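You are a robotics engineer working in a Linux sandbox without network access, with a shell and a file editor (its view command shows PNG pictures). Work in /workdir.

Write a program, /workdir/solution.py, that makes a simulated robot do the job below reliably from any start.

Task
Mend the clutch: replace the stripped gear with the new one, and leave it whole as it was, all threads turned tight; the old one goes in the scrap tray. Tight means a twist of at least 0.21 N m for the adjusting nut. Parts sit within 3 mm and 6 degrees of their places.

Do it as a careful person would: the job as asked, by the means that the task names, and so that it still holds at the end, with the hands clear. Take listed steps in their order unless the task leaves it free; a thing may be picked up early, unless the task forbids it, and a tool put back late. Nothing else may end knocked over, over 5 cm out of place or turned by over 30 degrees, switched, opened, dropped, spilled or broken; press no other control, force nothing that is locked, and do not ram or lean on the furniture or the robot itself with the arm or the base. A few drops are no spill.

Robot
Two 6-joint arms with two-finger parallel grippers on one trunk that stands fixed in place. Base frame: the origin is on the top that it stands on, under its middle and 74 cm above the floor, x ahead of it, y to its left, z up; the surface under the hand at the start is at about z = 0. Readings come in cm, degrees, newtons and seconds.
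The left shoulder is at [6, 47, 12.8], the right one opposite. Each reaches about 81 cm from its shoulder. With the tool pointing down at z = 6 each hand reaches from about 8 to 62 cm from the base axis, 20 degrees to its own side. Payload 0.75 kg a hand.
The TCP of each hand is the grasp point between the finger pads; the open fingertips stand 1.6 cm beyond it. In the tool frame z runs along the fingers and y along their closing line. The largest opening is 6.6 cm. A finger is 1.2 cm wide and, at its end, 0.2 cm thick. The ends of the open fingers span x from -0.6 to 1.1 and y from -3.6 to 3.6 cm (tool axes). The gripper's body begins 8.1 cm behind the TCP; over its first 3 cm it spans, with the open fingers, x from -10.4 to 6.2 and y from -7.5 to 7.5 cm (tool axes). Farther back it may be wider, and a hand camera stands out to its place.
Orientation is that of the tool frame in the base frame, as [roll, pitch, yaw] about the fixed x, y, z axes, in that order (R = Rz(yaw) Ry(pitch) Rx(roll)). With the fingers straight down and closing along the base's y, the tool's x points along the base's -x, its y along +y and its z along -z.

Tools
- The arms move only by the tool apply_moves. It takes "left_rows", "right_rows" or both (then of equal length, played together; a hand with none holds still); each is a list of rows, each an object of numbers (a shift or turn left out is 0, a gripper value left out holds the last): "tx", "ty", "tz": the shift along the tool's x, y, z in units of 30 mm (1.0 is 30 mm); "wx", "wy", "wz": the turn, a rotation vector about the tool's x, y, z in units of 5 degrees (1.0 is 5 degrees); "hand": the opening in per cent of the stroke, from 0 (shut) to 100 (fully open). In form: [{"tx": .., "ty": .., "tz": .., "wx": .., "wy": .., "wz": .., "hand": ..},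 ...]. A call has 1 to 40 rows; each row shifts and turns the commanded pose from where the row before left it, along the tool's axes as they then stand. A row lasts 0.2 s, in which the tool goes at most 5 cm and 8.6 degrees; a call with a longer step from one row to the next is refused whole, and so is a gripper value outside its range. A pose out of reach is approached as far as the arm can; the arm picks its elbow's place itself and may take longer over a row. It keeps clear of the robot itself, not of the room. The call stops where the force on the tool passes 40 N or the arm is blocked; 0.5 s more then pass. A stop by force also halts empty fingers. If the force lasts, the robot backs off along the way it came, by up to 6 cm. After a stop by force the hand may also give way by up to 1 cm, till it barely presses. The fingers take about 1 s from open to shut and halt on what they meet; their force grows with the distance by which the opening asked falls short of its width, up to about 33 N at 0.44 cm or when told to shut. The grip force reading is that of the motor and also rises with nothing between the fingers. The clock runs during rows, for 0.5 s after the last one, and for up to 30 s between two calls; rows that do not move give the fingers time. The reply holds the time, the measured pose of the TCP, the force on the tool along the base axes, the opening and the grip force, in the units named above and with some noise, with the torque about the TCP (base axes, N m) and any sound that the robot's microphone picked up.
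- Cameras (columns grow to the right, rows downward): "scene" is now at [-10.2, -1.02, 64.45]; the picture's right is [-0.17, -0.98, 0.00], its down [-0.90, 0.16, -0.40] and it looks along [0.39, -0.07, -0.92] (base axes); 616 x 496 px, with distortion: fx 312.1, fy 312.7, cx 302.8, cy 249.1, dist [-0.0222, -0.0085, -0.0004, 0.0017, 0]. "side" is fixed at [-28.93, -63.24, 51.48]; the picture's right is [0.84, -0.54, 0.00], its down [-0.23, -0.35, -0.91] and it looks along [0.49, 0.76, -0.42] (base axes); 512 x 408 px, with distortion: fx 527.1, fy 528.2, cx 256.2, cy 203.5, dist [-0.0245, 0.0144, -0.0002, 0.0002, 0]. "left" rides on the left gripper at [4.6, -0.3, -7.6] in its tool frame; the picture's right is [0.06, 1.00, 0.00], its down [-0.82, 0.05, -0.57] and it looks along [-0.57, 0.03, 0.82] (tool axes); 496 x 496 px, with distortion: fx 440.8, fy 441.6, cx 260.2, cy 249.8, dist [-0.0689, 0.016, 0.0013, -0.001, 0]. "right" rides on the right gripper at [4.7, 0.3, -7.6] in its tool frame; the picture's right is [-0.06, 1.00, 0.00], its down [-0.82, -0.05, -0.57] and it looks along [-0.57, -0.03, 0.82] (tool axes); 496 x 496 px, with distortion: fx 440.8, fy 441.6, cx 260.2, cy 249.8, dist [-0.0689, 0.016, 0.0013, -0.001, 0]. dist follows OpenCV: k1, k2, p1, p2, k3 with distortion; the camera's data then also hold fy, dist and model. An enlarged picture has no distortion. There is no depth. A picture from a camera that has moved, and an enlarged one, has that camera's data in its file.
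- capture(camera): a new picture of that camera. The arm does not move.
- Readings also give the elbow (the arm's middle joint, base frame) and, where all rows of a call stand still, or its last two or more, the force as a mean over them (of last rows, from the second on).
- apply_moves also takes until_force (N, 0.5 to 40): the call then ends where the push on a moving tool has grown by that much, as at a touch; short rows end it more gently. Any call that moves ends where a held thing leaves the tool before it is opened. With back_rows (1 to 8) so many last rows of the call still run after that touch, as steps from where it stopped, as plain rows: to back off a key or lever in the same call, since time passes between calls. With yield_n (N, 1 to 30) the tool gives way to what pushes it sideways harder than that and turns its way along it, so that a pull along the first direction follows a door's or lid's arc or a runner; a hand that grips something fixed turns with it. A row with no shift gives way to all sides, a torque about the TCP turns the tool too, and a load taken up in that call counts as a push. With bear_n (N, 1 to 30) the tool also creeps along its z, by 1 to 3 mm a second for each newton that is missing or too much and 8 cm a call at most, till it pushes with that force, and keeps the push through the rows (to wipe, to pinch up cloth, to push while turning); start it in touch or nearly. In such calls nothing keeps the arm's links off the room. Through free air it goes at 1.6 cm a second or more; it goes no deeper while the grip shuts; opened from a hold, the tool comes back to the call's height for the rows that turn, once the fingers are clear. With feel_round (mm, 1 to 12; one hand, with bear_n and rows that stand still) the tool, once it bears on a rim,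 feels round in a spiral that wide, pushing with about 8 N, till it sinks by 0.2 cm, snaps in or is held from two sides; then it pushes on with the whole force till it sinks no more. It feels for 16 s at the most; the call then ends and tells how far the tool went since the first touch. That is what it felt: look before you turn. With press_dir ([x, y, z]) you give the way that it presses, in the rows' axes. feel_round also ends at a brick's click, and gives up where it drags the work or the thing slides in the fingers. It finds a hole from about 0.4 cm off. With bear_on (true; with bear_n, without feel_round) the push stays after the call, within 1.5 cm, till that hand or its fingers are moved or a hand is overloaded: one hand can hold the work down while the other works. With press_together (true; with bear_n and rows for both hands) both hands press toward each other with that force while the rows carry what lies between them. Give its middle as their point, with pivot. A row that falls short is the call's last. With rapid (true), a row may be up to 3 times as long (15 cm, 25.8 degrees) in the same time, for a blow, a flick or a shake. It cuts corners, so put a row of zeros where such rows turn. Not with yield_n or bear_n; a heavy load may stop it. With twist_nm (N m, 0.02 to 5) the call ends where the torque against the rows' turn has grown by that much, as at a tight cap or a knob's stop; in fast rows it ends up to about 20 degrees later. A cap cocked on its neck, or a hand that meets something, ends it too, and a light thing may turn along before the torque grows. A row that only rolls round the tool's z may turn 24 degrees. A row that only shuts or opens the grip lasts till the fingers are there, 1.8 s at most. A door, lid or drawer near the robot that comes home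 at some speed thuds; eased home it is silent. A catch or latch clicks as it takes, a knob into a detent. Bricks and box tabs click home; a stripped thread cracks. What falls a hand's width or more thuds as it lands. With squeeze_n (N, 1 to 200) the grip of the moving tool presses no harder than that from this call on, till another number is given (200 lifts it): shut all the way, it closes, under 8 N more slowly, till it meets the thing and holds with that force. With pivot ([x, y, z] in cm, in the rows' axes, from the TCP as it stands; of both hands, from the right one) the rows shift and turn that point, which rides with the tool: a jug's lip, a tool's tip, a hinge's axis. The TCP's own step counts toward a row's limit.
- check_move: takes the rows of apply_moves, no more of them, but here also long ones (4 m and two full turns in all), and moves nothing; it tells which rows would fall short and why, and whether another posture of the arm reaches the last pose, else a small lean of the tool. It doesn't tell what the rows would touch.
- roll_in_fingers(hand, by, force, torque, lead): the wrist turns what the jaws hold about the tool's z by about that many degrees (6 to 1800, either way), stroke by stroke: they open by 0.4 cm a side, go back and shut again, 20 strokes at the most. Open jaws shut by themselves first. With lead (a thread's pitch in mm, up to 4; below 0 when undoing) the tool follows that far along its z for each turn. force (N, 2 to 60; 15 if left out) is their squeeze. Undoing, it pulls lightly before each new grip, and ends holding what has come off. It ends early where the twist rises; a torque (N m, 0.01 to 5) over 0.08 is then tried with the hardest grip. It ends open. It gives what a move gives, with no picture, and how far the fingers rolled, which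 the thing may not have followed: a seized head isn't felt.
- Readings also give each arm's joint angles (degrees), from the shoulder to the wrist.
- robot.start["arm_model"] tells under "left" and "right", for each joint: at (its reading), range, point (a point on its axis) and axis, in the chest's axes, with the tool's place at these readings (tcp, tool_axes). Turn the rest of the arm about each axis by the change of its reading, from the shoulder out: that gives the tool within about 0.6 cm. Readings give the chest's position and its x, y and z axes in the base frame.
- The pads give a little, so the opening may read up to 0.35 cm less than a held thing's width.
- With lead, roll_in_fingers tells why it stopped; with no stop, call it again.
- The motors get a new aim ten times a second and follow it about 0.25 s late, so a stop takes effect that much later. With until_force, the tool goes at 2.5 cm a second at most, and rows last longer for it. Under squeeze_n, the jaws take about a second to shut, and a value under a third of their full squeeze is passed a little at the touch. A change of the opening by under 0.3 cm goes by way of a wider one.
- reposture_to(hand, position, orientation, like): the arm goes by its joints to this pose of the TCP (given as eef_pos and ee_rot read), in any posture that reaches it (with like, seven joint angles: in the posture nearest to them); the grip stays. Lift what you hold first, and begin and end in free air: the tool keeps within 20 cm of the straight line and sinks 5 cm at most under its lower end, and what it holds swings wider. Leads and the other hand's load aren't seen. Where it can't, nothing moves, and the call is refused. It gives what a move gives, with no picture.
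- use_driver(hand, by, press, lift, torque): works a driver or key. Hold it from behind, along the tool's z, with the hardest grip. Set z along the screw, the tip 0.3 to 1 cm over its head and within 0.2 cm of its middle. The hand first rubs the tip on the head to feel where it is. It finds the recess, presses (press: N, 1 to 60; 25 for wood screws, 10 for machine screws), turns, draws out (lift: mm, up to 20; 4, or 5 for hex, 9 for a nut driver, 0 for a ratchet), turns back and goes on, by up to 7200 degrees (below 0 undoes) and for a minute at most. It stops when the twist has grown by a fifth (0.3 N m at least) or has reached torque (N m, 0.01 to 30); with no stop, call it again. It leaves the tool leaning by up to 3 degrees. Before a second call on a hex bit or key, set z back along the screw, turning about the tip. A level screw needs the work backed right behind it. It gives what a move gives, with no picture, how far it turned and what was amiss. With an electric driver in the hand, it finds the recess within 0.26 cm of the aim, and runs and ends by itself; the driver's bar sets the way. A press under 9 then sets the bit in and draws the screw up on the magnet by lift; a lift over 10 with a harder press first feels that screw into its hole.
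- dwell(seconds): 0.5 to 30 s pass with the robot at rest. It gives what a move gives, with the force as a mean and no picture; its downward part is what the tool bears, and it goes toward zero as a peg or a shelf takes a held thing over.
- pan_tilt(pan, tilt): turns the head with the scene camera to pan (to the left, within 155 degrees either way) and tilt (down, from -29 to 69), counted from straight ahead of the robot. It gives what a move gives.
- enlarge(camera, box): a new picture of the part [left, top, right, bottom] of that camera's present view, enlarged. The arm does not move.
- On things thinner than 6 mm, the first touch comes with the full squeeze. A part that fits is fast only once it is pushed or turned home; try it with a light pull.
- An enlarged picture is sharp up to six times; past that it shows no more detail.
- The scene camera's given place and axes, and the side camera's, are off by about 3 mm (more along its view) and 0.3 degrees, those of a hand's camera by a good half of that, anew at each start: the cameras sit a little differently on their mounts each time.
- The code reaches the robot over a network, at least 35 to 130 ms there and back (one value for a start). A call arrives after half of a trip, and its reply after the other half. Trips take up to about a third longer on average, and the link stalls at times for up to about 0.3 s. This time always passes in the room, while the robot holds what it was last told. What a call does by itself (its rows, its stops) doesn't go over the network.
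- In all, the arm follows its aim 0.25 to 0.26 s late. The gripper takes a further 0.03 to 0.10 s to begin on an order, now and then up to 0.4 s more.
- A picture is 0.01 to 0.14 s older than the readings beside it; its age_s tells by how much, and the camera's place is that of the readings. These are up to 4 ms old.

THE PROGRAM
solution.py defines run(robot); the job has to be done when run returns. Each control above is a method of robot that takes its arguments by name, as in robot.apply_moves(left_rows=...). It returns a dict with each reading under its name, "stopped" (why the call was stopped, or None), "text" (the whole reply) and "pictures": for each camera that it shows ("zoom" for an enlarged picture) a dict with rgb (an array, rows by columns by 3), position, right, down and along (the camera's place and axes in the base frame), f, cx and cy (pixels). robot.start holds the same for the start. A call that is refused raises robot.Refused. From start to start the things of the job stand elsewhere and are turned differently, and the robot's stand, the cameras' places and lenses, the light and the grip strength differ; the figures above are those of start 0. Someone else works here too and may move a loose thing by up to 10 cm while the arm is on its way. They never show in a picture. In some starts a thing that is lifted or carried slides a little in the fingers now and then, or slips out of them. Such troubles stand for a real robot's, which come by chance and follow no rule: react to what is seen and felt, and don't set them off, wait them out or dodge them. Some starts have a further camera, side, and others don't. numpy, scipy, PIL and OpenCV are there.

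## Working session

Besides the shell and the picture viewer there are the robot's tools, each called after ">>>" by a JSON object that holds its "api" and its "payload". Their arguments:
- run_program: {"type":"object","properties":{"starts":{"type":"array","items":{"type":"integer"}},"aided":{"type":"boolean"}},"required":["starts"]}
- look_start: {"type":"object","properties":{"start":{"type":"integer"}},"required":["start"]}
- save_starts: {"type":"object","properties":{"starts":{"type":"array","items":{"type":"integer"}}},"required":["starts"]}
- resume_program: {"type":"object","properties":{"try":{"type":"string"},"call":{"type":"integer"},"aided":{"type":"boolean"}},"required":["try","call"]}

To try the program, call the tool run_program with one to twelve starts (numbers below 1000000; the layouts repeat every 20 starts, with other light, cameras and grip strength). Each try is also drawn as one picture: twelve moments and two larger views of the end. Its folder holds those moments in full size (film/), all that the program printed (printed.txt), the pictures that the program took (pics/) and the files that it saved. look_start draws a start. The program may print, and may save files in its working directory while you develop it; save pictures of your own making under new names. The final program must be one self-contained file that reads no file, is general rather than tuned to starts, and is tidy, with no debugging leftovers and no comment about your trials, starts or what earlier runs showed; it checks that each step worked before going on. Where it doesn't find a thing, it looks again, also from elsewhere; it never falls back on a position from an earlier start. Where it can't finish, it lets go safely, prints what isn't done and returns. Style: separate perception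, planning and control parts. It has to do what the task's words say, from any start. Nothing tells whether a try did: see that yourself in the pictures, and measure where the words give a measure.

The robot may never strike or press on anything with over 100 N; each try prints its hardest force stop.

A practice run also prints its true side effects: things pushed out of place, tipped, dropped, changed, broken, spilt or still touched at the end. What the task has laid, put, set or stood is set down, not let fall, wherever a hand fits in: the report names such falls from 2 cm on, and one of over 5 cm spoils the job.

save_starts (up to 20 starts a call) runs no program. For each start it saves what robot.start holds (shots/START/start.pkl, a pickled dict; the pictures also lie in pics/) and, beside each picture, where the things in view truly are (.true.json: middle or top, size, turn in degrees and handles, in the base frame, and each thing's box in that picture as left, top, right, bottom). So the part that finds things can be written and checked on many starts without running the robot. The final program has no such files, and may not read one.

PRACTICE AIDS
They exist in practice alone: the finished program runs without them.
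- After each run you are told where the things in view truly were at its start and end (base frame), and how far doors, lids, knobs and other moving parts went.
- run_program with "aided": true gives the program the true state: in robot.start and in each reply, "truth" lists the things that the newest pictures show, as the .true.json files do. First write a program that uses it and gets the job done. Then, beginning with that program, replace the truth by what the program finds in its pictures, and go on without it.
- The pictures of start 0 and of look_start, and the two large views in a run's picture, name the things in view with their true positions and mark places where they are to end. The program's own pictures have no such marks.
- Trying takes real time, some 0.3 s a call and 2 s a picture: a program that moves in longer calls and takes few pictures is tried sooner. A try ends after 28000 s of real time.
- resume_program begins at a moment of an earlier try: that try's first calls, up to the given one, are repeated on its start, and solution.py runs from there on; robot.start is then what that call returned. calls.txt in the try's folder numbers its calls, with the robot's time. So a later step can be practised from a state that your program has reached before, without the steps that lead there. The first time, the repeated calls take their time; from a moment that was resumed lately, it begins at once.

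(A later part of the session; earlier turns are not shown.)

```bash
cd /workdir && cat mk.sh && wc -l src/* && ls
```

```text
# mk.sh: debug build; mk.sh eN: with experiment; mk.sh final: tidy build
if [ "$1" = final ]; then cat src/*.py > solution.py; else cat src/*.py dev/spy.py ${1:+dev/$1.py} > solution.py; fi
python3 -m py_compile solution.py
   14 src/00_head.py
  129 src/10_geometry.py
  118 src/20_view.py
   58 src/21_scene.py
  134 src/22_stand.py
  249 src/24_parts.py
   63 src/30_calib.py
  217 src/32_arm.py
  233 src/34_plan.py
  479 src/36_job.py
 1694 total
__pycache__
dev
lg.sh
mk.sh
mont.py
pics
runs
shots
solution.py
src
start0
```

```bash
cd /workdir && cat src/00_head.py src/10_geometry.py src/20_view.py src/21_scene.py src/22_stand.py
```

```text
"""Mend the slipper clutch: swap the stripped gear for the new one.

Units are cm, degrees, newtons and seconds.  The file has five parts: geometry,
perception (what the pictures show), control (how the arms move), planning
(where things go and how they are taken) and the job itself.
"""
from collections import namedtuple
from dataclasses import dataclass

import cv2
import numpy as np
from scipy.ndimage import map_coordinates
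from scipy.spatial.transform import Rotation

# =============================================================================
# Geometry
# =============================================================================

UP = np.array([0.0, 0.0, 1.0])


def unit(v):
    v = np.asarray(v, float)
    return v / np.maximum(np.linalg.norm(v, axis=-1, keepdims=True), 1e-9)


def length(v):
    return float(np.linalg.norm(v))


def turn(vector):
    """Rotation matrix of a rotation vector."""
    return cv2.Rodrigues(np.radians(np.asarray(vector, float)))[0]


def turn_of(matrix):
    """Rotation vector of a rotation matrix."""
    return Rotation.from_matrix(matrix).as_rotvec(degrees=True)


def angle_between(a, b):
    return float(np.degrees(np.arccos(np.clip(unit(a) @ unit(b), -1, 1))))


def swing(a, b):
    """The smallest rotation that takes direction a to direction b."""
    return turn(unit(np.cross(a, b)) * angle_between(a, b))


def pointing_down(yaw):
    """Tool axes with the fingers down; at yaw 0 the hand camera looks ahead."""
    return turn(UP * yaw) @ np.diag([-1.0, 1.0, -1.0])


class Pose(namedtuple("Pose", "p R")):
    """A frame: its origin p and its axes, the columns of R."""

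    def __matmul__(self, other):
        return Pose(self.p + self.R @ other.p, self.R @ other.R)

    def inverse(self):
        return Pose(-self.R.T @ self.p, self.R.T)

    def apply(self, points):
        return np.asarray(points, float) @ self.R.T + self.p

    def shifted(self, offset):
        return Pose(self.p + offset, self.R)

    def backed(self, distance):
        return self.shifted(-self.axis * distance)

    def toward(self, other, share):
        return Pose(self.p + (other.p - self.p) * share,
                    turn(turn_of(other.R @ self.R.T) * share) @ self.R)

    def angle_to(self, other):
        return length(turn_of(other.R @ self.R.T))

    @property
    def axis(self):
        return self.R[:, 2]


def upright(position, yaw=0.0):
    return Pose(np.asarray(position, float), turn(UP * yaw))


def level_grid(middle, reach, cell):
    """Points of a level rectangle that reaches that far in x and y from its middle."""
    x, y = (np.arange(-half, half + cell / 2, cell) for half in reach)
    return np.stack(np.meshgrid(x, y, [0.0], indexing="ij"), -1)[:, :, 0] + middle


class Chain:
    """Kinematics of one arm, as its motors read it."""

    JOINTS = [0, 1, 3, 4, 5, 6]

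    def __init__(self, start, side):
        model = start["arm_model"][side]
        chest = np.array(start["chest position"], float)
        self.zero = np.array(model["at"])[self.JOINTS]
        self.limits = np.array(model["range"])[self.JOINTS]
        self.points = np.array(model["point"])[self.JOINTS] + chest
        self.axes = unit(np.array(model["axis"])[self.JOINTS])
        self.tool = Pose(np.array(model["tcp"]) + chest,
                         turn(turn_of(np.array(model["tool_axes"]).T)))

    def _frames(self, q):
        moved, axes, points = Pose(np.zeros(3), np.eye(3)), [], []
        for axis, point, angle in zip(self.axes, self.points, q - self.zero):
            axes.append(moved.R @ axis)
            points.append(moved.apply(point))
            R = turn(axis * angle)
            moved = moved @ Pose(point - R @ point, R)
        return moved @ self.tool, np.array(axes), np.array(points)

    def forward(self, q):
        return self._frames(q)[0]

    def inverse(self, goal, seed):
        """Joint angles near seed that reach goal, or None."""
        q = np.array(seed, float)
        for _ in range(40):
            pose, axes, points = self._frames(q)
            error = np.r_[goal.p - pose.p, turn_of(goal.R @ pose.R.T)]
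            if np.abs(error).max() < 1e-3:
                return q
            jacobian = np.vstack([np.radians(np.cross(axes, pose.p - points)).T, axes.T])
            step = np.linalg.lstsq(jacobian, error, rcond=1e-4)[0]
            q += step * min(1.0, 20.0 / np.abs(step).max())
        return None

    def nearest(self, pose, rough):
        """Rough joint angles, made to fit the pose exactly if they can be."""
        q = self.inverse(pose, rough)
        return rough if q is None else q

    def within_limits(self, q, margin=0.0):
        return bool(np.all((q > self.limits[:, 0] + margin) & (q < self.limits[:, 1] - margin)))


# =============================================================================
# Perception
# =============================================================================

def white_balance(picture):
    """Gains that take out a camera's colour cast, judged by the wall and the leaflet."""
    rgb = cv2.blur(np.asarray(picture["rgb"], np.float32), (5, 5))[::4, ::4].reshape(-1, 3)
    rgb = rgb[rgb.max(1) < 250]
    white = np.median(np.log1p(rgb[rgb[:, 2] >= np.percentile(rgb[:, 2], 85)]), 0)
    return np.exp(white.mean() - white)


class View:
    """A picture and the place it was taken from."""

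    def __init__(self, picture, gains=1):
        self.rgb = np.asarray(picture["rgb"], np.float32) * gains
        axes = np.array([picture["right"], picture["down"], picture["along"]], float).T
        self.pose = Pose(np.array(picture["position"], float), turn(turn_of(axes)))
        self.focal = np.array([picture["f"], picture.get("fy", picture["f"])], float)
        self.middle = np.array([picture["cx"], picture["cy"]], float) - 0.5
        self.dist = np.array(picture.get("dist", np.zeros(5)), float)
        self.size = np.array(self.rgb.shape[1::-1])
        self._blurred = {}
        self.smooth = self.blurred(0.7)

    def blurred(self, blur):
        blur = round(float(blur), 1)
        if blur not in self._blurred:
            self._blurred[blur] = cv2.GaussianBlur(self.rgb, (0, 0), blur)
        return self._blurred[blur]

    def _distort(self, xy):
        k1, k2, p1, p2, k3 = self.dist
        x, y = xy[..., 0], xy[..., 1]
        r2 = np.minimum(x * x + y * y, 2.5)
        gain = 1 + r2 * (k1 + r2 * (k2 + r2 * k3))
        return np.stack([x * gain + 2 * p1 * x * y + p2 * (r2 + 2 * x * x),
                         y * gain + 2 * p2 * x * y + p1 * (r2 + 2 * y * y)], -1)

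    def project(self, points, pose=None):
        pose = pose or self.pose
        local = (np.asarray(points, float) - pose.p) @ pose.R
        xy = local[..., :2] / np.maximum(local[..., 2:], 0.5)
        return self._distort(xy) * self.focal + self.middle

    def rays(self, pixels):
        seen = (np.asarray(pixels, float) - self.middle) / self.focal
        xy = seen.copy()
        for _ in range(8):
            xy += seen - self._distort(xy)
        return unit(np.concatenate([xy, np.ones_like(xy[..., :1])], -1) @ self.pose.R.T)

    def at_height(self, pixels, z):
        """Where the pixels' rays meet the level plane at height z."""
        rays = self.rays(pixels)
        return self.pose.p + rays * (z - self.pose.p[2]) / np.minimum(rays[..., 2:], -1e-3)

    def scale(self, point):
        """Pixels per cm at a point."""
        return self.focal[0] / max((point - self.pose.p) @ self.pose.axis, 0.5)

    def shows(self, pixels, margin=2):
        return np.all((pixels > margin) & (pixels < self.size - 1 - margin), -1)


def sample(image, pixels):
    """Interpolated values of an image at pixels (column, row)."""
    where = [pixels[..., 1], pixels[..., 0]]
    if image.ndim == 2:
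        return map_coordinates(image, where, order=1, mode="nearest")
    return np.stack([sample(image[..., k], pixels) for k in range(image.shape[2])], -1)


def edge_profiles(image, pixels, normals, reach):
    """Offsets along the normals, and the image's slope at each of them."""
    offsets = np.arange(-reach, reach + 0.01, 0.5)
    steps = np.r_[-reach - 1, -reach - 0.5, offsets, offsets[-1] + 0.5, offsets[-1] + 1]
    values = sample(image, pixels[:, None] + normals[:, None] * steps[:, None])
    return offsets, (values[:, 4:] - values[:, :-4]) / 2


def strongest(offsets, slopes):
    """Place and strength of the highest peak in each profile."""
    inner = slopes[:, 1:-1]
    peaks = np.where((inner >= slopes[:, :-2]) & (inner >= slopes[:, 2:]), inner, 0)
    best = peaks.argmax(1)
    a, b, c = (slopes[np.arange(len(best)), best + k] for k in range(3))
    between = np.clip((c - a) / np.maximum(2 * (2 * b - a - c), 1e-9), -1, 1)
    return offsets[best + 1] + 0.5 * between, peaks.max(1)


def normals_of(pixels, ahead):
    """Unit normals, to the left in the picture, of an outline running toward ahead."""
    along = unit(ahead - pixels)
    return np.stack([along[..., 1], -along[..., 0]], -1)


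def solve(residuals, x, prior_mean, prior_info, rounds=4):
    """Robust least squares with a Gaussian prior; gives the fit and its information."""
    x = np.array(x, float)
    info = prior_info
    for _ in range(rounds):
        r = residuals(x)
        jacobian = np.stack([(residuals(x + 1e-3 * e) - r) / 1e-3 for e in np.eye(len(x))], 1)
        step = np.zeros(len(x))
        for _ in range(4):
            left = r + jacobian @ step
            spread = max(1.5, 1.5 * np.median(np.abs(left))) if len(left) else 1.0
            weighted = jacobian.T / (1 + (left / spread) ** 2)
            info = weighted @ jacobian + prior_info
            step = -np.linalg.solve(info, weighted @ r + prior_info @ (x - prior_mean))
        x += step
        if np.abs(step).max() < 0.02:
            break
    return x, info


# ---- colours, and the large things on the table ---------------------------------

# Colours as (middle, half range) of ln(R/G), ln(G/B) and ln(G).
RED = np.array([[1.19, 0.16, 4.2], [0.75, 0.4, 2.0]])
REDDISH = np.array([[1.04, 0.11, 4.5], [0.95, 0.35, 2.0]])
YELLOW = np.array([[0.1, 1.3, 4.9], [0.16, 0.7, 1.5]])
BRASS = np.array([[0.21, 1.2, 5.0], [0.2, 0.65, 1.0]])
BROWN = np.array([[0.39, 0.37, 4.55], [0.14, 0.25, 1.4]])
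GREY = np.array([[-0.01, -0.02, 5.1], [0.11, 0.14, 0.8]])
WHITE = np.array([[-0.01, -0.01, 5.4], [0.1, 0.13, 0.7]])
CHARCOAL = np.array([[0.0, 0.0, 3.9], [0.18, 0.22, 1.05]])
BLACK = np.array([[-0.01, -0.01, 3.6], [0.2, 0.25, 1.1]])
BLUE = np.array([[-0.31, -0.22, 4.8], [0.24, 0.19, 1.0]])


def likeness(rgb, colour):
    """From 0 to 1: how well these pixels match a colour."""
    r, g, b = np.moveaxis(np.log(rgb + 12), -1, 0)
    apart = sum(((value - middle) / half) ** 2
                for value, middle, half in zip((r - g, g - b, g), *colour))
    return 1 / (1 + apart * apart * apart)


# A rectangle on the table: its sides, the height at which its outline shows, how far it may
# be turned, its colour, and the contrast with its surroundings at which it counts as found.
Slab = namedtuple("Slab", "name sides z turned colour contrast")
STAND = Slab("gearbox stand", np.array([10.0, 15.0]), 1.0, 90, BLUE, 0.35)
BOARD = Slab("peg board", np.array([18.0, 18.0]), 0.8, 45, WHITE, 0.62)
TRAY = Slab("scrap tray", np.array([11.0, 13.0]), 2.4, 90, RED, 0.55)
LEAFLET = Slab("leaflet's lower edge", np.array([6.0, 43.0]), 0.0, 30, WHITE, 0.25)


def find_slab(view, slab, cell=0.25):
    """The pose of a slab on the table, or None.  What is black may hide part of it."""
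    grid = level_grid([24, 0, slab.z], (30, 45), cell)
    pixels = view.project(grid)
    rgb = sample(view.smooth, pixels)
    known = (view.shows(pixels) * (1 - likeness(rgb, BLACK))).astype(np.float32)
    layers = np.dstack([known * likeness(rgb, slab.colour), known]).astype(np.float32)
    reach = int(length(slab.sides / 2 + 1.5) / cell)
    offsets = np.moveaxis(np.mgrid[-reach:reach + 1, -reach:reach + 1], 0, -1) * cell

    def share(mask):
        sums = cv2.filter2D(layers, -1, mask / mask.sum(), borderType=cv2.BORDER_CONSTANT)
        unknown = np.maximum(0.55 - sums[..., 1], 0)
        return (sums[..., 0] + unknown / 2) / (sums[..., 1] + unknown)

    def best_at(yaw):
        beyond = (np.abs(offsets @ turn(UP * yaw)[:2, :2]) - slab.sides / 2).max(-1)
        inside = np.clip(0.5 - beyond / cell, 0, 1)
        contrast = share(inside * (1 + (beyond > -1.5))) - share((1 - inside) * (beyond < 1.5))
        return contrast.max(), yaw, contrast.argmax()

    _, rough, _ = max(map(best_at, range(-slab.turned, slab.turned, 5)))
    contrast, yaw, index = max(map(best_at, range(rough - 3, rough + 4)))
    return upright(grid.reshape(-1, 3)[index] * [1, 1, 0], yaw) if contrast > slab.contrast else None


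# ---- the stand and the fingers: the marks that the arms are calibrated on ----

STAND_SCREWS = np.array([[x, y, 1.52] for x in (-4.0, 4.0) for y in (-6.5, 6.5)])
SCREW_RADIUS = 0.29
SHAFT_TOP = 12.2
NUT_TOP = 12.5


def circle(count):
    angles = (np.arange(count) + 0.5) * 2 * np.pi / count
    return np.stack([np.cos(angles), np.sin(angles), 0 * angles], 1)


def fit_spot(view, image, centre, radius, pixel):
    """Middle of a round level mark that is darker in image than its ground, or None."""
    rim = view.project(centre + radius * circle(32)) - view.project(centre)
    reach, normals = np.linalg.norm(rim, axis=1), unit(rim)
    design = np.c_[normals, reach]
    pixel, size = np.array(pixel, float), 1.0
    shares = np.linspace(0.6, 1.45, 35)
    for _ in range(4):
        values = sample(image, pixel + rim[:, None] * (shares * size)[:, None])
        slope = np.maximum(np.gradient(values, axis=1), 0) ** 2 + 1e-12
        found = (slope @ shares) / slope.sum(1) * size * reach
        x, _ = solve(lambda x: (design @ x - found) / 0.2, [0, 0, size],
                     np.array([0, 0, 1.0]), np.diag([0.1, 0.1, 10.0]), rounds=1)
        pixel, size = pixel + x[:2], x[2]
    rise = values[:, -4:].mean(1) - values[:, :4].mean(1)
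    scatter = np.percentile(np.abs(design @ x - found), 85)
    clear = np.percentile(rise, 10) > max(6.0, 0.3 * np.median(rise))
    if clear and 0.8 < size < 1.25 and scatter < 0.3 + 0.05 * reach.mean() \
            and view.shows(pixel, 1.5 * reach.max()):
        return pixel
    return None


def spot_response(image, radius):
    """How much darker than all of its surroundings a spot of that radius is."""
    core = cv2.GaussianBlur(image, (0, 0), 0.45 * radius)
    ground = cv2.GaussianBlur(image, (0, 0), 0.25 * radius)
    around = [np.roll(ground, np.rint(1.7 * radius * d[:2]).astype(int), (0, 1)) for d in circle(8)]
    return np.min(around, 0) - core


def peak_near(response, pixel, reach):
    low = np.clip(np.rint(pixel - reach).astype(int), 0, np.array(response.shape[::-1]) - 1)
    high = np.maximum(np.rint(pixel + reach).astype(int) + 1, low + 1)
    window = response[low[1]:high[1], low[0]:high[0]]
    return low + np.array(np.unravel_index(window.argmax(), window.shape)[::-1], float)


def see_screws(view, stand, shift=(0.0, 0.0), sweep=0):
    """(point, pixel) pairs of the stand's corner screws, sought within sweep pixels."""
    image = view.smooth[..., 2] - view.smooth[..., 0]
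    points = stand.apply(STAND_SCREWS)
    pixels = view.project(points) + shift
    response = spot_response(image, SCREW_RADIUS * view.scale(stand.p))
    if sweep:
        near = cv2.dilate(np.maximum(response, 0), np.ones((17, 17), np.uint8))
        steps = np.mgrid[-sweep:sweep + 1:2, -sweep:sweep + 1:2].reshape(2, -1).T
        votes = sample(near, pixels + steps[:, None]).sum(1)
        pixels = pixels + steps[votes > 0.98 * votes.max()].mean(0) if votes.max() > 0 else pixels
    marks = [(point, fit_spot(view, image, point, SCREW_RADIUS, peak_near(response, pixel, 11)))
             for point, pixel in zip(points, pixels) if view.shows(pixel)]
    return [mark for mark in marks if mark[1] is not None]


def see_stand(view, stand):
    """Where the stand is now, judged by its screws; or None."""
    def moved(x):
        return stand @ upright([x[0], x[1], 0], x[2])

    for sweep, least in ((0, 2), (40, 3)):
        marks = see_screws(view, stand, sweep=sweep)
        if len(marks) < least:
            continue
        points, pixels = map(np.array, zip(*marks))
        points = stand.inverse().apply(points)

        def residuals(x):
            return (view.project(moved(x).apply(points)) - pixels).ravel()

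        x, _ = solve(residuals, np.zeros(3), np.zeros(3), np.eye(3) * 1e-3)
        if np.abs(residuals(x)).max() < 2.0:
            return moved(x)
    return None


def see_nut_bore(view, stand, reach):
    """The (point, pixel) pair of the bore of the nut on the shaft, as a list of one or none."""
    top = stand.p + UP * NUT_TOP
    radius = 0.42 * view.scale(top)
    image = view.smooth[..., 0] - view.smooth[..., 1]
    pixel = peak_near(spot_response(image, radius), view.project(top), reach)
    pixel = fit_spot(view, image, top, 0.42, pixel)
    return [] if pixel is None else [(top, pixel)]


TIP_Z = 1.57
TIP = np.array([0.3, 0.0, TIP_Z])


def finger_outline(width):
    """Points on the edges of both fingertips, in tool axes, and points just ahead of them."""
    y = width / 2 - 0.016
    edges = [([0.79, y + 0.23, TIP_Z], [0.181, 0.51, -1], np.linspace(0.15, 1.5, 10), -1),
             ([0.79, y, TIP_Z], [-0.977, 0, 0], np.linspace(0.2, 0.8, 8), 1),
             ([-0.187, y, TIP_Z], [-0.368, 0.104, -1], np.linspace(0.15, 2.0, 10), 1)]
    points, ahead = [], []
    for side in (-1, 1):
        for origin, way, spans, sense in edges:
            points.append((origin + np.outer(spans, way)) * [1, side, 1])
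            ahead.append((origin + np.outer(spans - 0.01 * sense * side, way)) * [1, side, 1])
    return np.vstack(points), np.vstack(ahead)


def see_mount_offset(view, mount, width):
    """How far a hand camera sits from its given place, judged by the open fingers; or None."""
    points, ahead = finger_outline(width)
    grey = view.smooth.mean(2)
    offset = np.zeros(3)
    for reach in (26, 8, 3):
        pixels = view.project(points - offset, mount)
        normals = normals_of(pixels, view.project(ahead - offset, mount))
        found, strength = strongest(*edge_profiles(grey, pixels, normals, reach))
        goal = (pixels * normals).sum(1) + found

        def residuals(x):
            return ((view.project(points - x, mount) * normals).sum(1) - goal)[strength > 6] / 0.4

        offset, _ = solve(residuals, offset, np.zeros(3), np.eye(3) / 0.3 ** 2)
    return offset if np.sum(np.abs(residuals(offset)) < 2.5) > 0.7 * len(points) else None
```

```bash
cd /workdir && cat src/24_parts.py src/30_calib.py src/32_arm.py
```

```text
# ---- the round parts ----------------------------------------------------------

# A circular edge of a part: its radius and height; the way (radial, axial) that leads off
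# the face beside it; that face's colour and width; whether the colour ends at the edge; the
# arc that can be seen (0 faces the camera); its weight in a fit; and how rough it is.
Edge = namedtuple("Edge", "radius z way colour width ends arc weight rough", defaults=[0.0])
OUTWARD, INWARD, OVER, UNDER, NO_EDGE = (1, 0), (-1, 0), (0.9, 0.4), (0.8, -0.6), (0, 0)
ROUND, NEAR, FAR = (0, 360), (-55, 55), (75, 285)
PROBES = np.array([[-2.5], [-1], [1], [2.5]])

# Where a part is pinched: how wide it is there, and how far that is from its foot.
Grip = namedtuple("Grip", "width z")


@dataclass(frozen=True, eq=False)
class Part:
    """A part of the clutch.  Its frame is at its foot, with z along its bore."""

    name: str
    radius: float
    height: float
    grip: Grip
    edges: tuple
    overturned_grip: Grip = None    # these two where it matters which way up it is
    overturned_edges: tuple = ()
    colour: np.ndarray = None       # these two where it can come to rest on its side
    rims: tuple = ()

    def middle(self, pose):
        return pose.apply(UP * self.height / 2)

    def lowest(self, pose):
        """The height of the part's lowest point."""
        depth = abs(pose.axis[2]) * self.height / 2 + length(pose.axis[:2]) * self.radius
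        return self.middle(pose)[2] - depth

    def overturned(self, pose):
        return pose @ Pose(UP * self.height, np.diag([1.0, -1.0, -1.0]))

    def facing(self, pose, way):
        """The same pose; but if both ends are alike, the one that points that way is the top."""
        return self.overturned(pose) if pose.axis @ way < 0 and not self.overturned_grip else pose

    def grip_at(self, pose):
        return self.overturned_grip if self.overturned_grip and pose.axis[2] < -0.5 else self.grip


def gear(name, colour, teeth_weight):
    return Part(name, 2.9, 1.4, Grip(5.8, 0.65), (
        Edge(0.63, 1.4, OUTWARD, BRASS, 0.16, True, ROUND, 1.0),
        Edge(0.65, 1.4, INWARD, colour, 1.0, True, ROUND, 0.5),
        Edge(1.93, 1.4, OUTWARD, colour, 1.0, False, (-100, 100), 0.5),
        Edge(2.71, 1.14, OUTWARD, colour, 0.7, False, ROUND, teeth_weight)))


OLD_GEAR = gear("stripped gear", CHARCOAL, 0.6)
NEW_GEAR = gear("new gear", WHITE, 2.0)
DISC = Part(
    "friction disc", 2.3, 0.5, Grip(4.6, 0.35),
    (Edge(2.28, 0.5, OUTWARD, BROWN, 1.6, True, ROUND, 2.0),
     Edge(0.5, 0.5, INWARD, BROWN, 1.6, False, ROUND, 1.0)))
PLATE = Part(
    "pressure plate", 2.3, 1.2, Grip(2.8, 0.85),
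    (Edge(2.3, 0.32, OUTWARD, GREY, 0.6, False, ROUND, 1.5),
     Edge(1.05, 1.2, OUTWARD, GREY, 0.6, False, ROUND, 1.0),
     Edge(0.44, 1.2, INWARD, GREY, 0.6, False, ROUND, 1.0)),
    Grip(4.6, 0.2),
    (Edge(2.28, 1.2, OUTWARD, GREY, 1.6, False, ROUND, 2.0),
     Edge(1.2, 1.2, NO_EDGE, GREY, 1.6, False, ROUND, 1.3),
     Edge(0.46, 1.2, INWARD, GREY, 1.6, False, ROUND, 1.5)))
SPRING = Part(
    "spring", 0.75, 2.0, Grip(1.5, 0.9),
    (Edge(0.74, 2.0, OVER, YELLOW, 0.24, True, FAR, 1.5),
     Edge(0.75, 0.06, UNDER, YELLOW, 0.24, True, NEAR, 1.0),
     Edge(0.52, 2.0, INWARD, YELLOW, 0.24, False, ROUND, 0.7)),
    colour=YELLOW, rims=((0.73, 0.0), (0.73, 2.0)))
NUT = Part(
    "adjusting nut", 1.4, 1.4, Grip(2.8, 0.7),
    (Edge(1.345, 1.4, OUTWARD, RED, 0.8, False, ROUND, 2.0, 0.025),
     Edge(1.36, 0.3, UNDER, REDDISH, 0.4, True, NEAR, 0.7, 0.02),
     Edge(0.44, 1.4, INWARD, RED, 0.8, False, ROUND, 1.5)),
    Grip(2.8, 0.85),
    (Edge(1.345, 1.1, OUTWARD, RED, 0.5, False, ROUND, 1.7, 0.025),
     Edge(1.36, 0.0, UNDER, REDDISH, 0.4, True, NEAR, 0.7, 0.02),
     Edge(0.85, 1.4, OUTWARD, RED, 0.4, False, NEAR, 0.3),
     Edge(0.44, 1.4, INWARD, RED, 0.4, False, ROUND, 1.5)),
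    colour=RED, rims=((0.8, 0.0), (1.37, 0.3), (1.37, 1.4)))


def project_part(view, points, places, axes):
    """Pixels of a round part's points, for many poses; its x axis is turned to the camera."""
    sideways = unit(np.cross(axes, view.pose.p - places))
    frames = np.stack([np.cross(sideways, axes), sideways, axes + 0 * places], 1)
    return view.project(places[:, None] + points @ frames).astype(np.float32)


def match_edges(view, part, places, axes, blur, count=41):
    """How well the part explains the picture at each of these places, with these axes.

    The right colours alone score 1; sharp edges in the right places add about as much.
    """
    edges = part.edges
    if np.sum(axes * (view.pose.p - places)) < 0:
        edges, places, axes = part.overturned_edges or edges, places + axes * part.height, -axes
    image = view.blurred(blur)
    gap = 1.1 * blur / view.scale(places.mean(0))
    total = 0.0
    for edge in edges:
        angles = np.radians(np.linspace(*edge.arc, count, endpoint=edge.arc != ROUND))
        steps = np.maximum(gap * PROBES + edge.rough * np.sign(PROBES), -edge.width / 2)
        radii, z = edge.radius + steps * edge.way[0], edge.z + steps * edge.way[1]
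        probes = np.stack([radii * np.cos(angles), radii * np.sin(angles), z + 0 * angles], -1)
        pixels = project_part(view, probes.reshape(-1, 3), places, axes)
        face, on, off, beyond = np.split(cv2.remap(image, pixels, None, cv2.INTER_LINEAR), 4, 1)
        contrast = np.log1p(((on - off) ** 2).sum(-1) / 80)
        worth = 1 + 2 * contrast / (3 + contrast)
        if not edge.way[1]:
            worth -= 0.15 * np.log1p((np.gradient(face, axis=1) ** 2).sum(-1) / 80)
        if edge.ends:
            worth *= 1 - 0.5 * likeness(beyond, edge.colour)
        shown = view.shows(pixels[:, -count:])
        total += edge.weight * (shown * likeness(face, edge.colour) * worth).mean(1)
    return total / sum(edge.weight for edge in edges)


def match_outline(view, part, places, axes, blur, count=41):
    """From 0 to 4: how well the part's colour ends just at its outline."""
    rims = np.vstack([radius * circle(24) + z * UP for radius, z in part.rims])
    pixels = project_part(view, rims, places, axes)
    middle, ways = pixels.mean(1, keepdims=True), circle(count)[:, :2]
    extent = ((pixels - middle) @ ways.T).max(1, keepdims=True)
    reach = (extent / np.maximum(ways @ ways.T, 1e-3)).min(-1, keepdims=True)
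    gap = max(blur, 0.05 * view.scale(places.mean(0)))
    probes = np.hstack([middle + ways * (reach + gap * step) for step in PROBES])
    rgb = cv2.remap(view.blurred(blur), probes.astype(np.float32), None, cv2.INTER_LINEAR)
    within, without = np.split(likeness(rgb, part.colour), 2, 1)
    return 4 * (within - without).mean(1)


Fit = namedtuple("Fit", "score pose")


def fit_part(view, part, guess, shift, tilt, match=match_edges):
    """The best pose near a guess that may be off by about this shift (3) and tilt (2)."""
    random = np.random.default_rng(0)
    spread = np.r_[shift, np.radians(tilt)] + 1e-3

    def poses(x):
        axes = unit(guess.axis + x[:, 3:] @ guess.R[:, :2].T)
        return guess.apply(x[:, :3]) + (guess.axis - axes) * 0.8 * part.height, axes

    mean, cov = np.zeros(5), np.diag(spread ** 2)
    widest = max(np.clip(0.5 * shift[1], 0.03, 0.15) * view.scale(guess.p), 1.0)
    for number, blur in enumerate(np.r_[np.geomspace(widest, 1.0, 9), [1.0] * 3]):
        x = random.multivariate_normal(mean, cov, 200 if number else 700)
        scores = match(view, part, *poses(x), blur) - 0.003 * ((x / spread) ** 2).sum(1)
        best = x[np.argsort(-scores)[:20]]
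        step = best.mean(0) - mean
        mean, cov = mean + step, 1.3 * np.cov(best.T) + 0.5 * np.outer(step, step)
    place, axis = poses(mean[None])
    return Fit(float(match(view, part, place, axis, 1.0, 97)[0]),
               Pose(place[0], swing(guess.axis, axis[0]) @ guess.R))


def best_of(fits):
    return max(fits, key=lambda fit: fit.score)


def refine(view, part, guess):
    """The best pose near a guess, whose height and tilt are given up only on clear evidence."""
    if part.rims and abs(guess.axis[2]) < 0.1:
        return fit_part(view, part, guess, (0, 0.15, 0.15), (0, 4), match_outline)
    doubt = 0.18 if part is OLD_GEAR else 0.08
    spreads = ((0.15, 0.01, 0), (0.15, 0.2, 3), (0.4, 0.4, 12))
    fits = [fit_part(view, part, guess, (shift, shift, rise), (tilt, tilt))
            for shift, rise, tilt in spreads]
    return best_of(Fit(score - doubt * rank, pose) for rank, (score, pose) in enumerate(fits))


def accepted(fit):
    return fit.pose if fit.score > 1.15 else None


def see_part(view, part, guess):
    """The part's pose near a guess, or None."""
    return accepted(refine(view, part, guess))


def spot_part(view, part, places, match=match_edges):
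    """The likeliest of these places for the part to stand at."""
    places = places[view.shows(view.project(places), 5)]
    if not len(places):
        return Fit(0.0, None)
    blur = max(0.1 * view.scale(places.mean(0)), 1.0)
    scores = np.concatenate([match(view, part, some, UP, blur, 19)
                             for some in np.array_split(places, len(places) // 3000 + 1)])
    return fit_part(view, part, upright(places[scores.argmax()]), (0.2, 0.2, 0), (0, 0), match)


def spot_loose(view, part, places):
    """Like spot_part, for a part that may lie in any way."""
    return spot_part(view, part, places, match_outline if part.rims else match_edges)


def fit_on_side(view, part, standing):
    """The best pose for the part lying on its side, about where it would be seen standing."""
    middle = view.at_height(view.project(part.middle(standing)), standing.p[2] + part.radius)
    guesses = (Pose(middle, turn(UP * yaw) @ turn([0, 90, 0])).backed(part.height / 2)
               for yaw in range(0, 360, 30))
    fits = [fit_part(view, part, guess, (0, 0.3, 0.3), (0, 12), match_outline) for guess in guesses]
    return max(fits, key=lambda fit: fit.score + 0.5 * fit_part(
        view, part, fit.pose, (0, 0.02, 0.02), (0, 0.5)).score)


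def see_loose(view, part, places):
    """How the part lies at one of these places: flat, leaning, on its side or overturned."""
    rough = spot_part(view, part, places)
    doubtful = part.rims and rough.score < 1.6
    if doubtful:
        rough = spot_loose(view, part, places)
    if rough.score < 0.4:
        return None
    if doubtful:
        on_side = fit_on_side(view, part, rough.pose)
        if on_side.score > rough.score:
            return accepted(on_side)
    fits = [refine(view, part, rough.pose)]
    if part.overturned_edges:
        fits.append(refine(view, part, part.overturned(rough.pose)))
    if best_of(fits).score < 1.55 and part is not OLD_GEAR:
        raised = view.at_height(view.project(rough.pose.p), rough.pose.p[2] + 0.3 * part.radius)
        guesses = [Pose(raised, turn(22 * way)) for way in circle(6)]
        guesses += [part.overturned(guess) for guess in guesses if part.overturned_edges]
        score, pose = best_of(fit_part(view, part, guess, (0.3, 0.3, 0.4), (9, 9)) for guess in guesses)
        fits.append(Fit(score - 0.12, pose))
    return accepted(best_of(fits))


def see_on_shaft(view, part, seat):
    """The part's pose on its seat or, on clear evidence, higher up the shaft; or None."""
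    places = seat + np.outer(np.arange(0, max(SHAFT_TOP - seat[2], 0) + 0.1, 0.1), UP)
    fits = [refine(view, part, upright(seat))]
    likeliest = spot_part(view, part, places).pose
    if likeliest and likeliest.p[2] > seat[2] + 0.35:
        score, pose = refine(view, part, likeliest)
        fits.append(Fit(score - 0.12, pose))
    return accepted(best_of(fits)) or see_loose(view, part, places)


# =============================================================================
# Control
# =============================================================================

class Trouble(Exception):
    """A step that could not be done."""


class Setback(Trouble):
    """A step that went wrong but can be begun again."""


class Calibration:
    """Kalman filter for the gap between where an arm reads and where it is.

    Its state: six joint offsets, a shift of the arm's foot, and the shift and
    turn of the hand camera on its mount.
    """

    SPREAD = np.array([2.0, 1.0, 1.0, 4.0, 1.5, 2.0, 0.9, 0.7, 0.3, 0.2, 0.2, 0.2, 0.15, 0.15, 0.15])
    DRIFT = np.array([0.02, 0.03, 0.03, 0.08, 0.06, 0.1, 0.01, 0.01, 0.01, 0, 0, 0, 0, 0, 0])

    def __init__(self, chain, mount):
        self.chain, self.given_mount = chain, mount
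        self.reset()

    def reset(self):
        self.x = np.zeros(15)
        self.cov = np.diag(self.SPREAD ** 2)

    def tool(self, q, x=None):
        x = self.x if x is None else x
        return self.chain.forward(q + x[:6]).shifted(x[6:9])

    def mount(self, x=None):
        x = self.x if x is None else x
        return Pose(self.given_mount.p + x[9:12], turn(x[12:]) @ self.given_mount.R)

    def joints(self, tool, seed):
        q = self.chain.inverse(tool.shifted(-self.x[6:9]), seed + self.x[:6])
        return None if q is None else q - self.x[:6]

    def set_mount_offset(self, offset):
        self.x[9:12] = offset
        self.cov[9:12], self.cov[:, 9:12] = 0, 0
        self.cov[9:12, 9:12] = np.eye(3) * 0.01 ** 2

    def update(self, view, marks):
        """Take in (point, pixel) marks seen by the hand camera; False if they don't fit."""
        points, pixels = map(np.array, zip(*marks))
        prior = np.linalg.inv(self.cov + np.diag(self.DRIFT ** 2))

        def residuals(x):
            camera = self.tool(view.q, x) @ self.mount(x)
            return (view.project(points, camera) - pixels).ravel() / 0.25

        x, info = solve(residuals, self.x, self.x, prior, rounds=8)
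        if np.abs(residuals(x)).max() > 5 or (x - self.x) @ prior @ (x - self.x) > 60:
            return False
        self.x, self.cov = x, np.linalg.inv(info)
        return True


OPEN_WIDTH = 6.6
EMPTY_WIDTH = 0.8
TRAVEL_HEIGHT = 16.0


def rows_through(poses):
    """The rows that lead the tool from the first of these poses through the others."""
    steps = [before.inverse() @ after for before, after in zip(poses, poses[1:])]
    return [dict(zip(("tx", "ty", "tz", "wx", "wy", "wz"),
                     np.r_[step.p / 3, turn_of(step.R) / 5].tolist())) for step in steps]


class Arm:
    """One arm, moved in true coordinates.

    Friction lets each joint trail its aim by anything within a band.  The arm
    learns the edges of these bands and aims that much beyond where it wants to be.
    """

    WIDEST_BAND = np.array([0.8, 3.3, 1.6, 0.9, 0.8, 0.9])
    SPARE_RANGE = np.array([2, 2, 28, 2, 2, 2])

    def __init__(self, robot, side):
        self.robot, self.side = robot, side
        self.chain = Chain(robot.start, side)
        self._read(robot.start)
        self.aim, self.home = self.q.copy(), self.q.copy()
        self.shoulder = self.chain.points[0]
        self.holding = False
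        self.band = np.array([[-0.15, -1.8, -0.55, -0.1, -0.2, -0.15],
                              [0.15, 0.4, 0.3, 0.1, 0.2, 0.15]])
        self.roll_sense = np.sign(self.chain.axes[5] @ self.chain.tool.axis)
        self.gains = white_balance(robot.start["pictures"][side])
        camera = View(robot.start["pictures"][side]).pose
        self.cal = Calibration(self.chain, self.chain.forward(self.q).inverse() @ camera)

    def _read(self, reply):
        self.reply = reply
        value = lambda name: reply[f"{self.side}_{name}"]
        angles = np.array(value("joint angles"), float)[Chain.JOINTS]
        axes = Rotation.from_euler("xyz", value("ee_rot"), degrees=True).as_matrix()
        self.q = self.chain.nearest(Pose(np.array(value("eef_pos"), float), axes), angles)
        self.width, self.squeeze = value("width"), value("finger_force")
        self.force, self.torque = np.array(value("ft_force")), np.array(value("torque"))

    @property
    def pose(self):
        return self.cal.tool(self.q)

    def look(self):
        view = View(self.robot.capture(camera=self.side)["pictures"][self.side], self.gains)
        view.q = self.q = self.chain.nearest(view.pose @ self.cal.given_mount.inverse(), self.q)
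        self.place_view(view)
        return view

    def place_view(self, view):
        view.pose = self.cal.tool(view.q) @ self.cal.mount()

    def _send(self, rows, **options):
        self._read(self.robot.apply_moves(**{f"{self.side}_rows": rows}, **options))
        return self.reply["stopped"]

    def _play(self, aims):
        """Lead the aim through these joint angles."""
        poses = [self.chain.forward(self.aim)]
        for goal in map(self.chain.forward, aims):
            start = poses[-1]
            count = int(max(length(goal.p - start.p) / 4.8, start.angle_to(goal) / 8.3)) + 1
            poses += [start.toward(goal, (k + 1) / count) for k in range(count)]
        rows = rows_through(poses)
        for k in range(0, len(rows), 40):
            stopped = self._send(rows[k:k + 40])
            if stopped:
                break
        self.aim = self.q.copy() if stopped else aims[-1]
        if self.holding and self.width < EMPTY_WIDTH:
            raise Setback("it slipped out of the fingers")
        if stopped:
            raise Setback(stopped.split(";")[0])

    def posture(self, goal):
        """Joint angles that reach the goal with some room to spare, or None."""
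        q = self.cal.joints(goal, self.home)
        if q is not None:
            q[5] = (q[5] + 180) % 360 - 180
        return q if q is not None and self.chain.within_limits(q, self.SPARE_RANGE) else None

    def stretched(self, pose, pivot):
        """The pose, leaning outward about the pivot if the arm is too short otherwise."""
        hinge = unit(np.cross(pivot - self.shoulder, UP))
        for lean in range(0, 21, 4):
            leaning = Pose(pivot, turn(hinge * lean)) @ pose.shifted(-pivot)
            if self.posture(leaning) is not None:
                break
        return leaning

    def trace(self, goals, step):
        """Joint angles along straight legs through the goals; None where they are out of reach."""
        path, seed, start = [], self.q, self.pose
        for goal in goals:
            reach = length(goal.p - start.p)
            count = int(max(reach / step, start.angle_to(goal) / 7)) + 1
            shares = np.arange(1.0, count + 1)
            if reach / count > 0.6:
                shares = np.r_[0.3, shares[:-1], count - 0.4, count - 0.1, count]
            for share in shares / count:
                q = self.cal.joints(start.toward(goal, share), seed)
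                path.append(q if q is not None and self.chain.within_limits(q) else None)
                seed = seed if path[-1] is None else q
            start = goal
        return path

    def _follow(self, path, free):
        """Lead the joints along a path.  In free air the band is learnt from the miss."""
        aims, way, last, band = [], np.zeros(6), self.q, self.band
        for q in path:
            moves = np.abs(q - last) > 0.03
            way, last = np.where(moves, np.sign(q - last), way), np.where(moves, q, last)
            aims.append(q + np.select([way < 0, way > 0], band, band.mean(0)))
        self._play(aims + [aims[-1]] * 2 + [path[-1] + band.mean(0)])
        if free:
            short = 0.4 * np.clip(path[-1] - self.q, -1, 1)
            band = band + short * np.where([way <= 0, way >= 0], 1.0, 0.3)
            width = np.clip(band[1] - band[0], 0.1, self.WIDEST_BAND)
            self.band = band.mean(0) + np.outer([-0.5, 0.5], width)

    def glide(self, *goals, step=2.2, free=True):
        """Move through the goals in one go."""
        path = self.trace(goals, step)
        if path[-1] is None:
            raise Setback(f"the {self.side} hand cannot reach {np.round(goals[-1].p)}")
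        self._follow([q for q in path if q is not None], free)

    def nudge(self, shift, point=TIP, free=True):
        """Shift a point of the tool a little, by the light wrist joints and, for height, the shoulder."""
        joints = np.eye(6)[[1, 3, 4]]
        here = self.pose.apply(point)
        effects = np.stack([self.cal.tool(self.q + joint).apply(point) - here for joint in joints], 1)
        change = np.linalg.solve(effects, shift) @ joints
        count = int(length(shift) / 0.25) + 1
        self._follow(self.q + np.outer(np.arange(1, count + 1) / count, change), free)

    def route(self, goal):
        """Waypoints to the goal: unless it is close by, over the top of all on the table."""
        start = self.pose
        if length((goal.p - start.p)[:2]) < 2.5 and start.angle_to(goal) < 20:
            return [goal]
        tops = [pose.shifted(UP * max(TRAVEL_HEIGHT - pose.p[2], 0)) for pose in (start, goal)]
        tops = [self.stretched(top, top.p) for top in tops]
        end = self.posture(goal)
        halfway = self.cal.tool(self.q if end is None else (self.q + end) / 2)
        return [tops[0], Pose((tops[0].p + tops[1].p) / 2, halfway.R), tops[1], goal]

    def reaches(self, goal):
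        """Whether the tool can travel to the goal and have room there beside the robot's body."""
        path = [None] if self.posture(goal) is None else self.trace(self.route(goal), 5.0)
        if any(q is None for q in path):
            return False
        poses = [self.chain.forward(q) for q in [self.aim] + path[::-5][::-1]]
        poses += [poses[-1].shifted(offset) for offset in 0.8 * circle(4)]
        reply = self.robot.check_move(**{f"{self.side}_rows": rows_through(poses)})
        return "fall short" not in reply["text"]

    def travel(self, goal):
        self.glide(*self.route(goal))

    def settle(self, goal, across, along, point=TIP, free=True, tries=12):
        """Correct until a point of the tool is where the goal has it, sideways and in height.

        The longer that takes, the less is asked for.  Where the tool may touch something, the
        bands are not learnt and only a little extra push is added.  Gives the remaining miss.
        """
        extra = np.zeros(3)
        for slack in np.linspace(1, 2, tries):
            miss = goal.apply(point) - self.pose.apply(point)
            if length(miss[:2]) > 0.3 or abs(miss[2]) > 0.6 or self.pose.angle_to(goal) > 1.6:
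                self.glide(goal.shifted(extra), step=1.0, free=free)
            elif length(miss[:2]) > across * slack or abs(miss[2]) > along * slack:
                self.nudge((miss + extra) * [1, 1, abs(miss[2]) > along], point, free)
            else:
                break
            extra[2] = 0 if free else np.clip(extra[2] + 0.4 * (goal.p - self.pose.p)[2], -0.3, 0.3)
        return goal.apply(point) - self.pose.apply(point)

    def roll(self, by, rate=20.0, **options):
        """Turn about the tool's own axis; positive is clockwise as seen from the wrist."""
        count, wrist = int(abs(by) / rate) + 1, self.q[5]
        stopped = self._send([{"wz": float(by / count / 5)}] * count, **options)
        self.aim[5] += self.q[5] - wrist if stopped else by * self.roll_sense
        return stopped

    def roll_room(self):
        """How far the wrist can still turn clockwise."""
        return np.max((self.chain.limits[5] - self.q[5]) * self.roll_sense)

    def wait(self):
        self._send([{}] * 4)

    def twist(self):
        """The torque with which the held thing resists a clockwise turn, friction included."""
        readings = []
        for _ in range(2):
            readings.append(-self.torque @ self.pose.axis)
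            self.wait()
        return np.mean(readings + [-self.torque @ self.pose.axis])

    def open(self, width=OPEN_WIDTH):
        self.holding = False
        self._send([{"hand": float(np.clip(100 * width / OPEN_WIDTH, 0, 100))}])

    def shut(self, width):
        """Close the fingers on something of about this width."""
        self._send([{"hand": 0.0}, {}, {}], squeeze_n=200.0)
        if not -0.65 < self.width - width < 0.25:
            raise Setback(f"the fingers closed to {self.width} cm")
```

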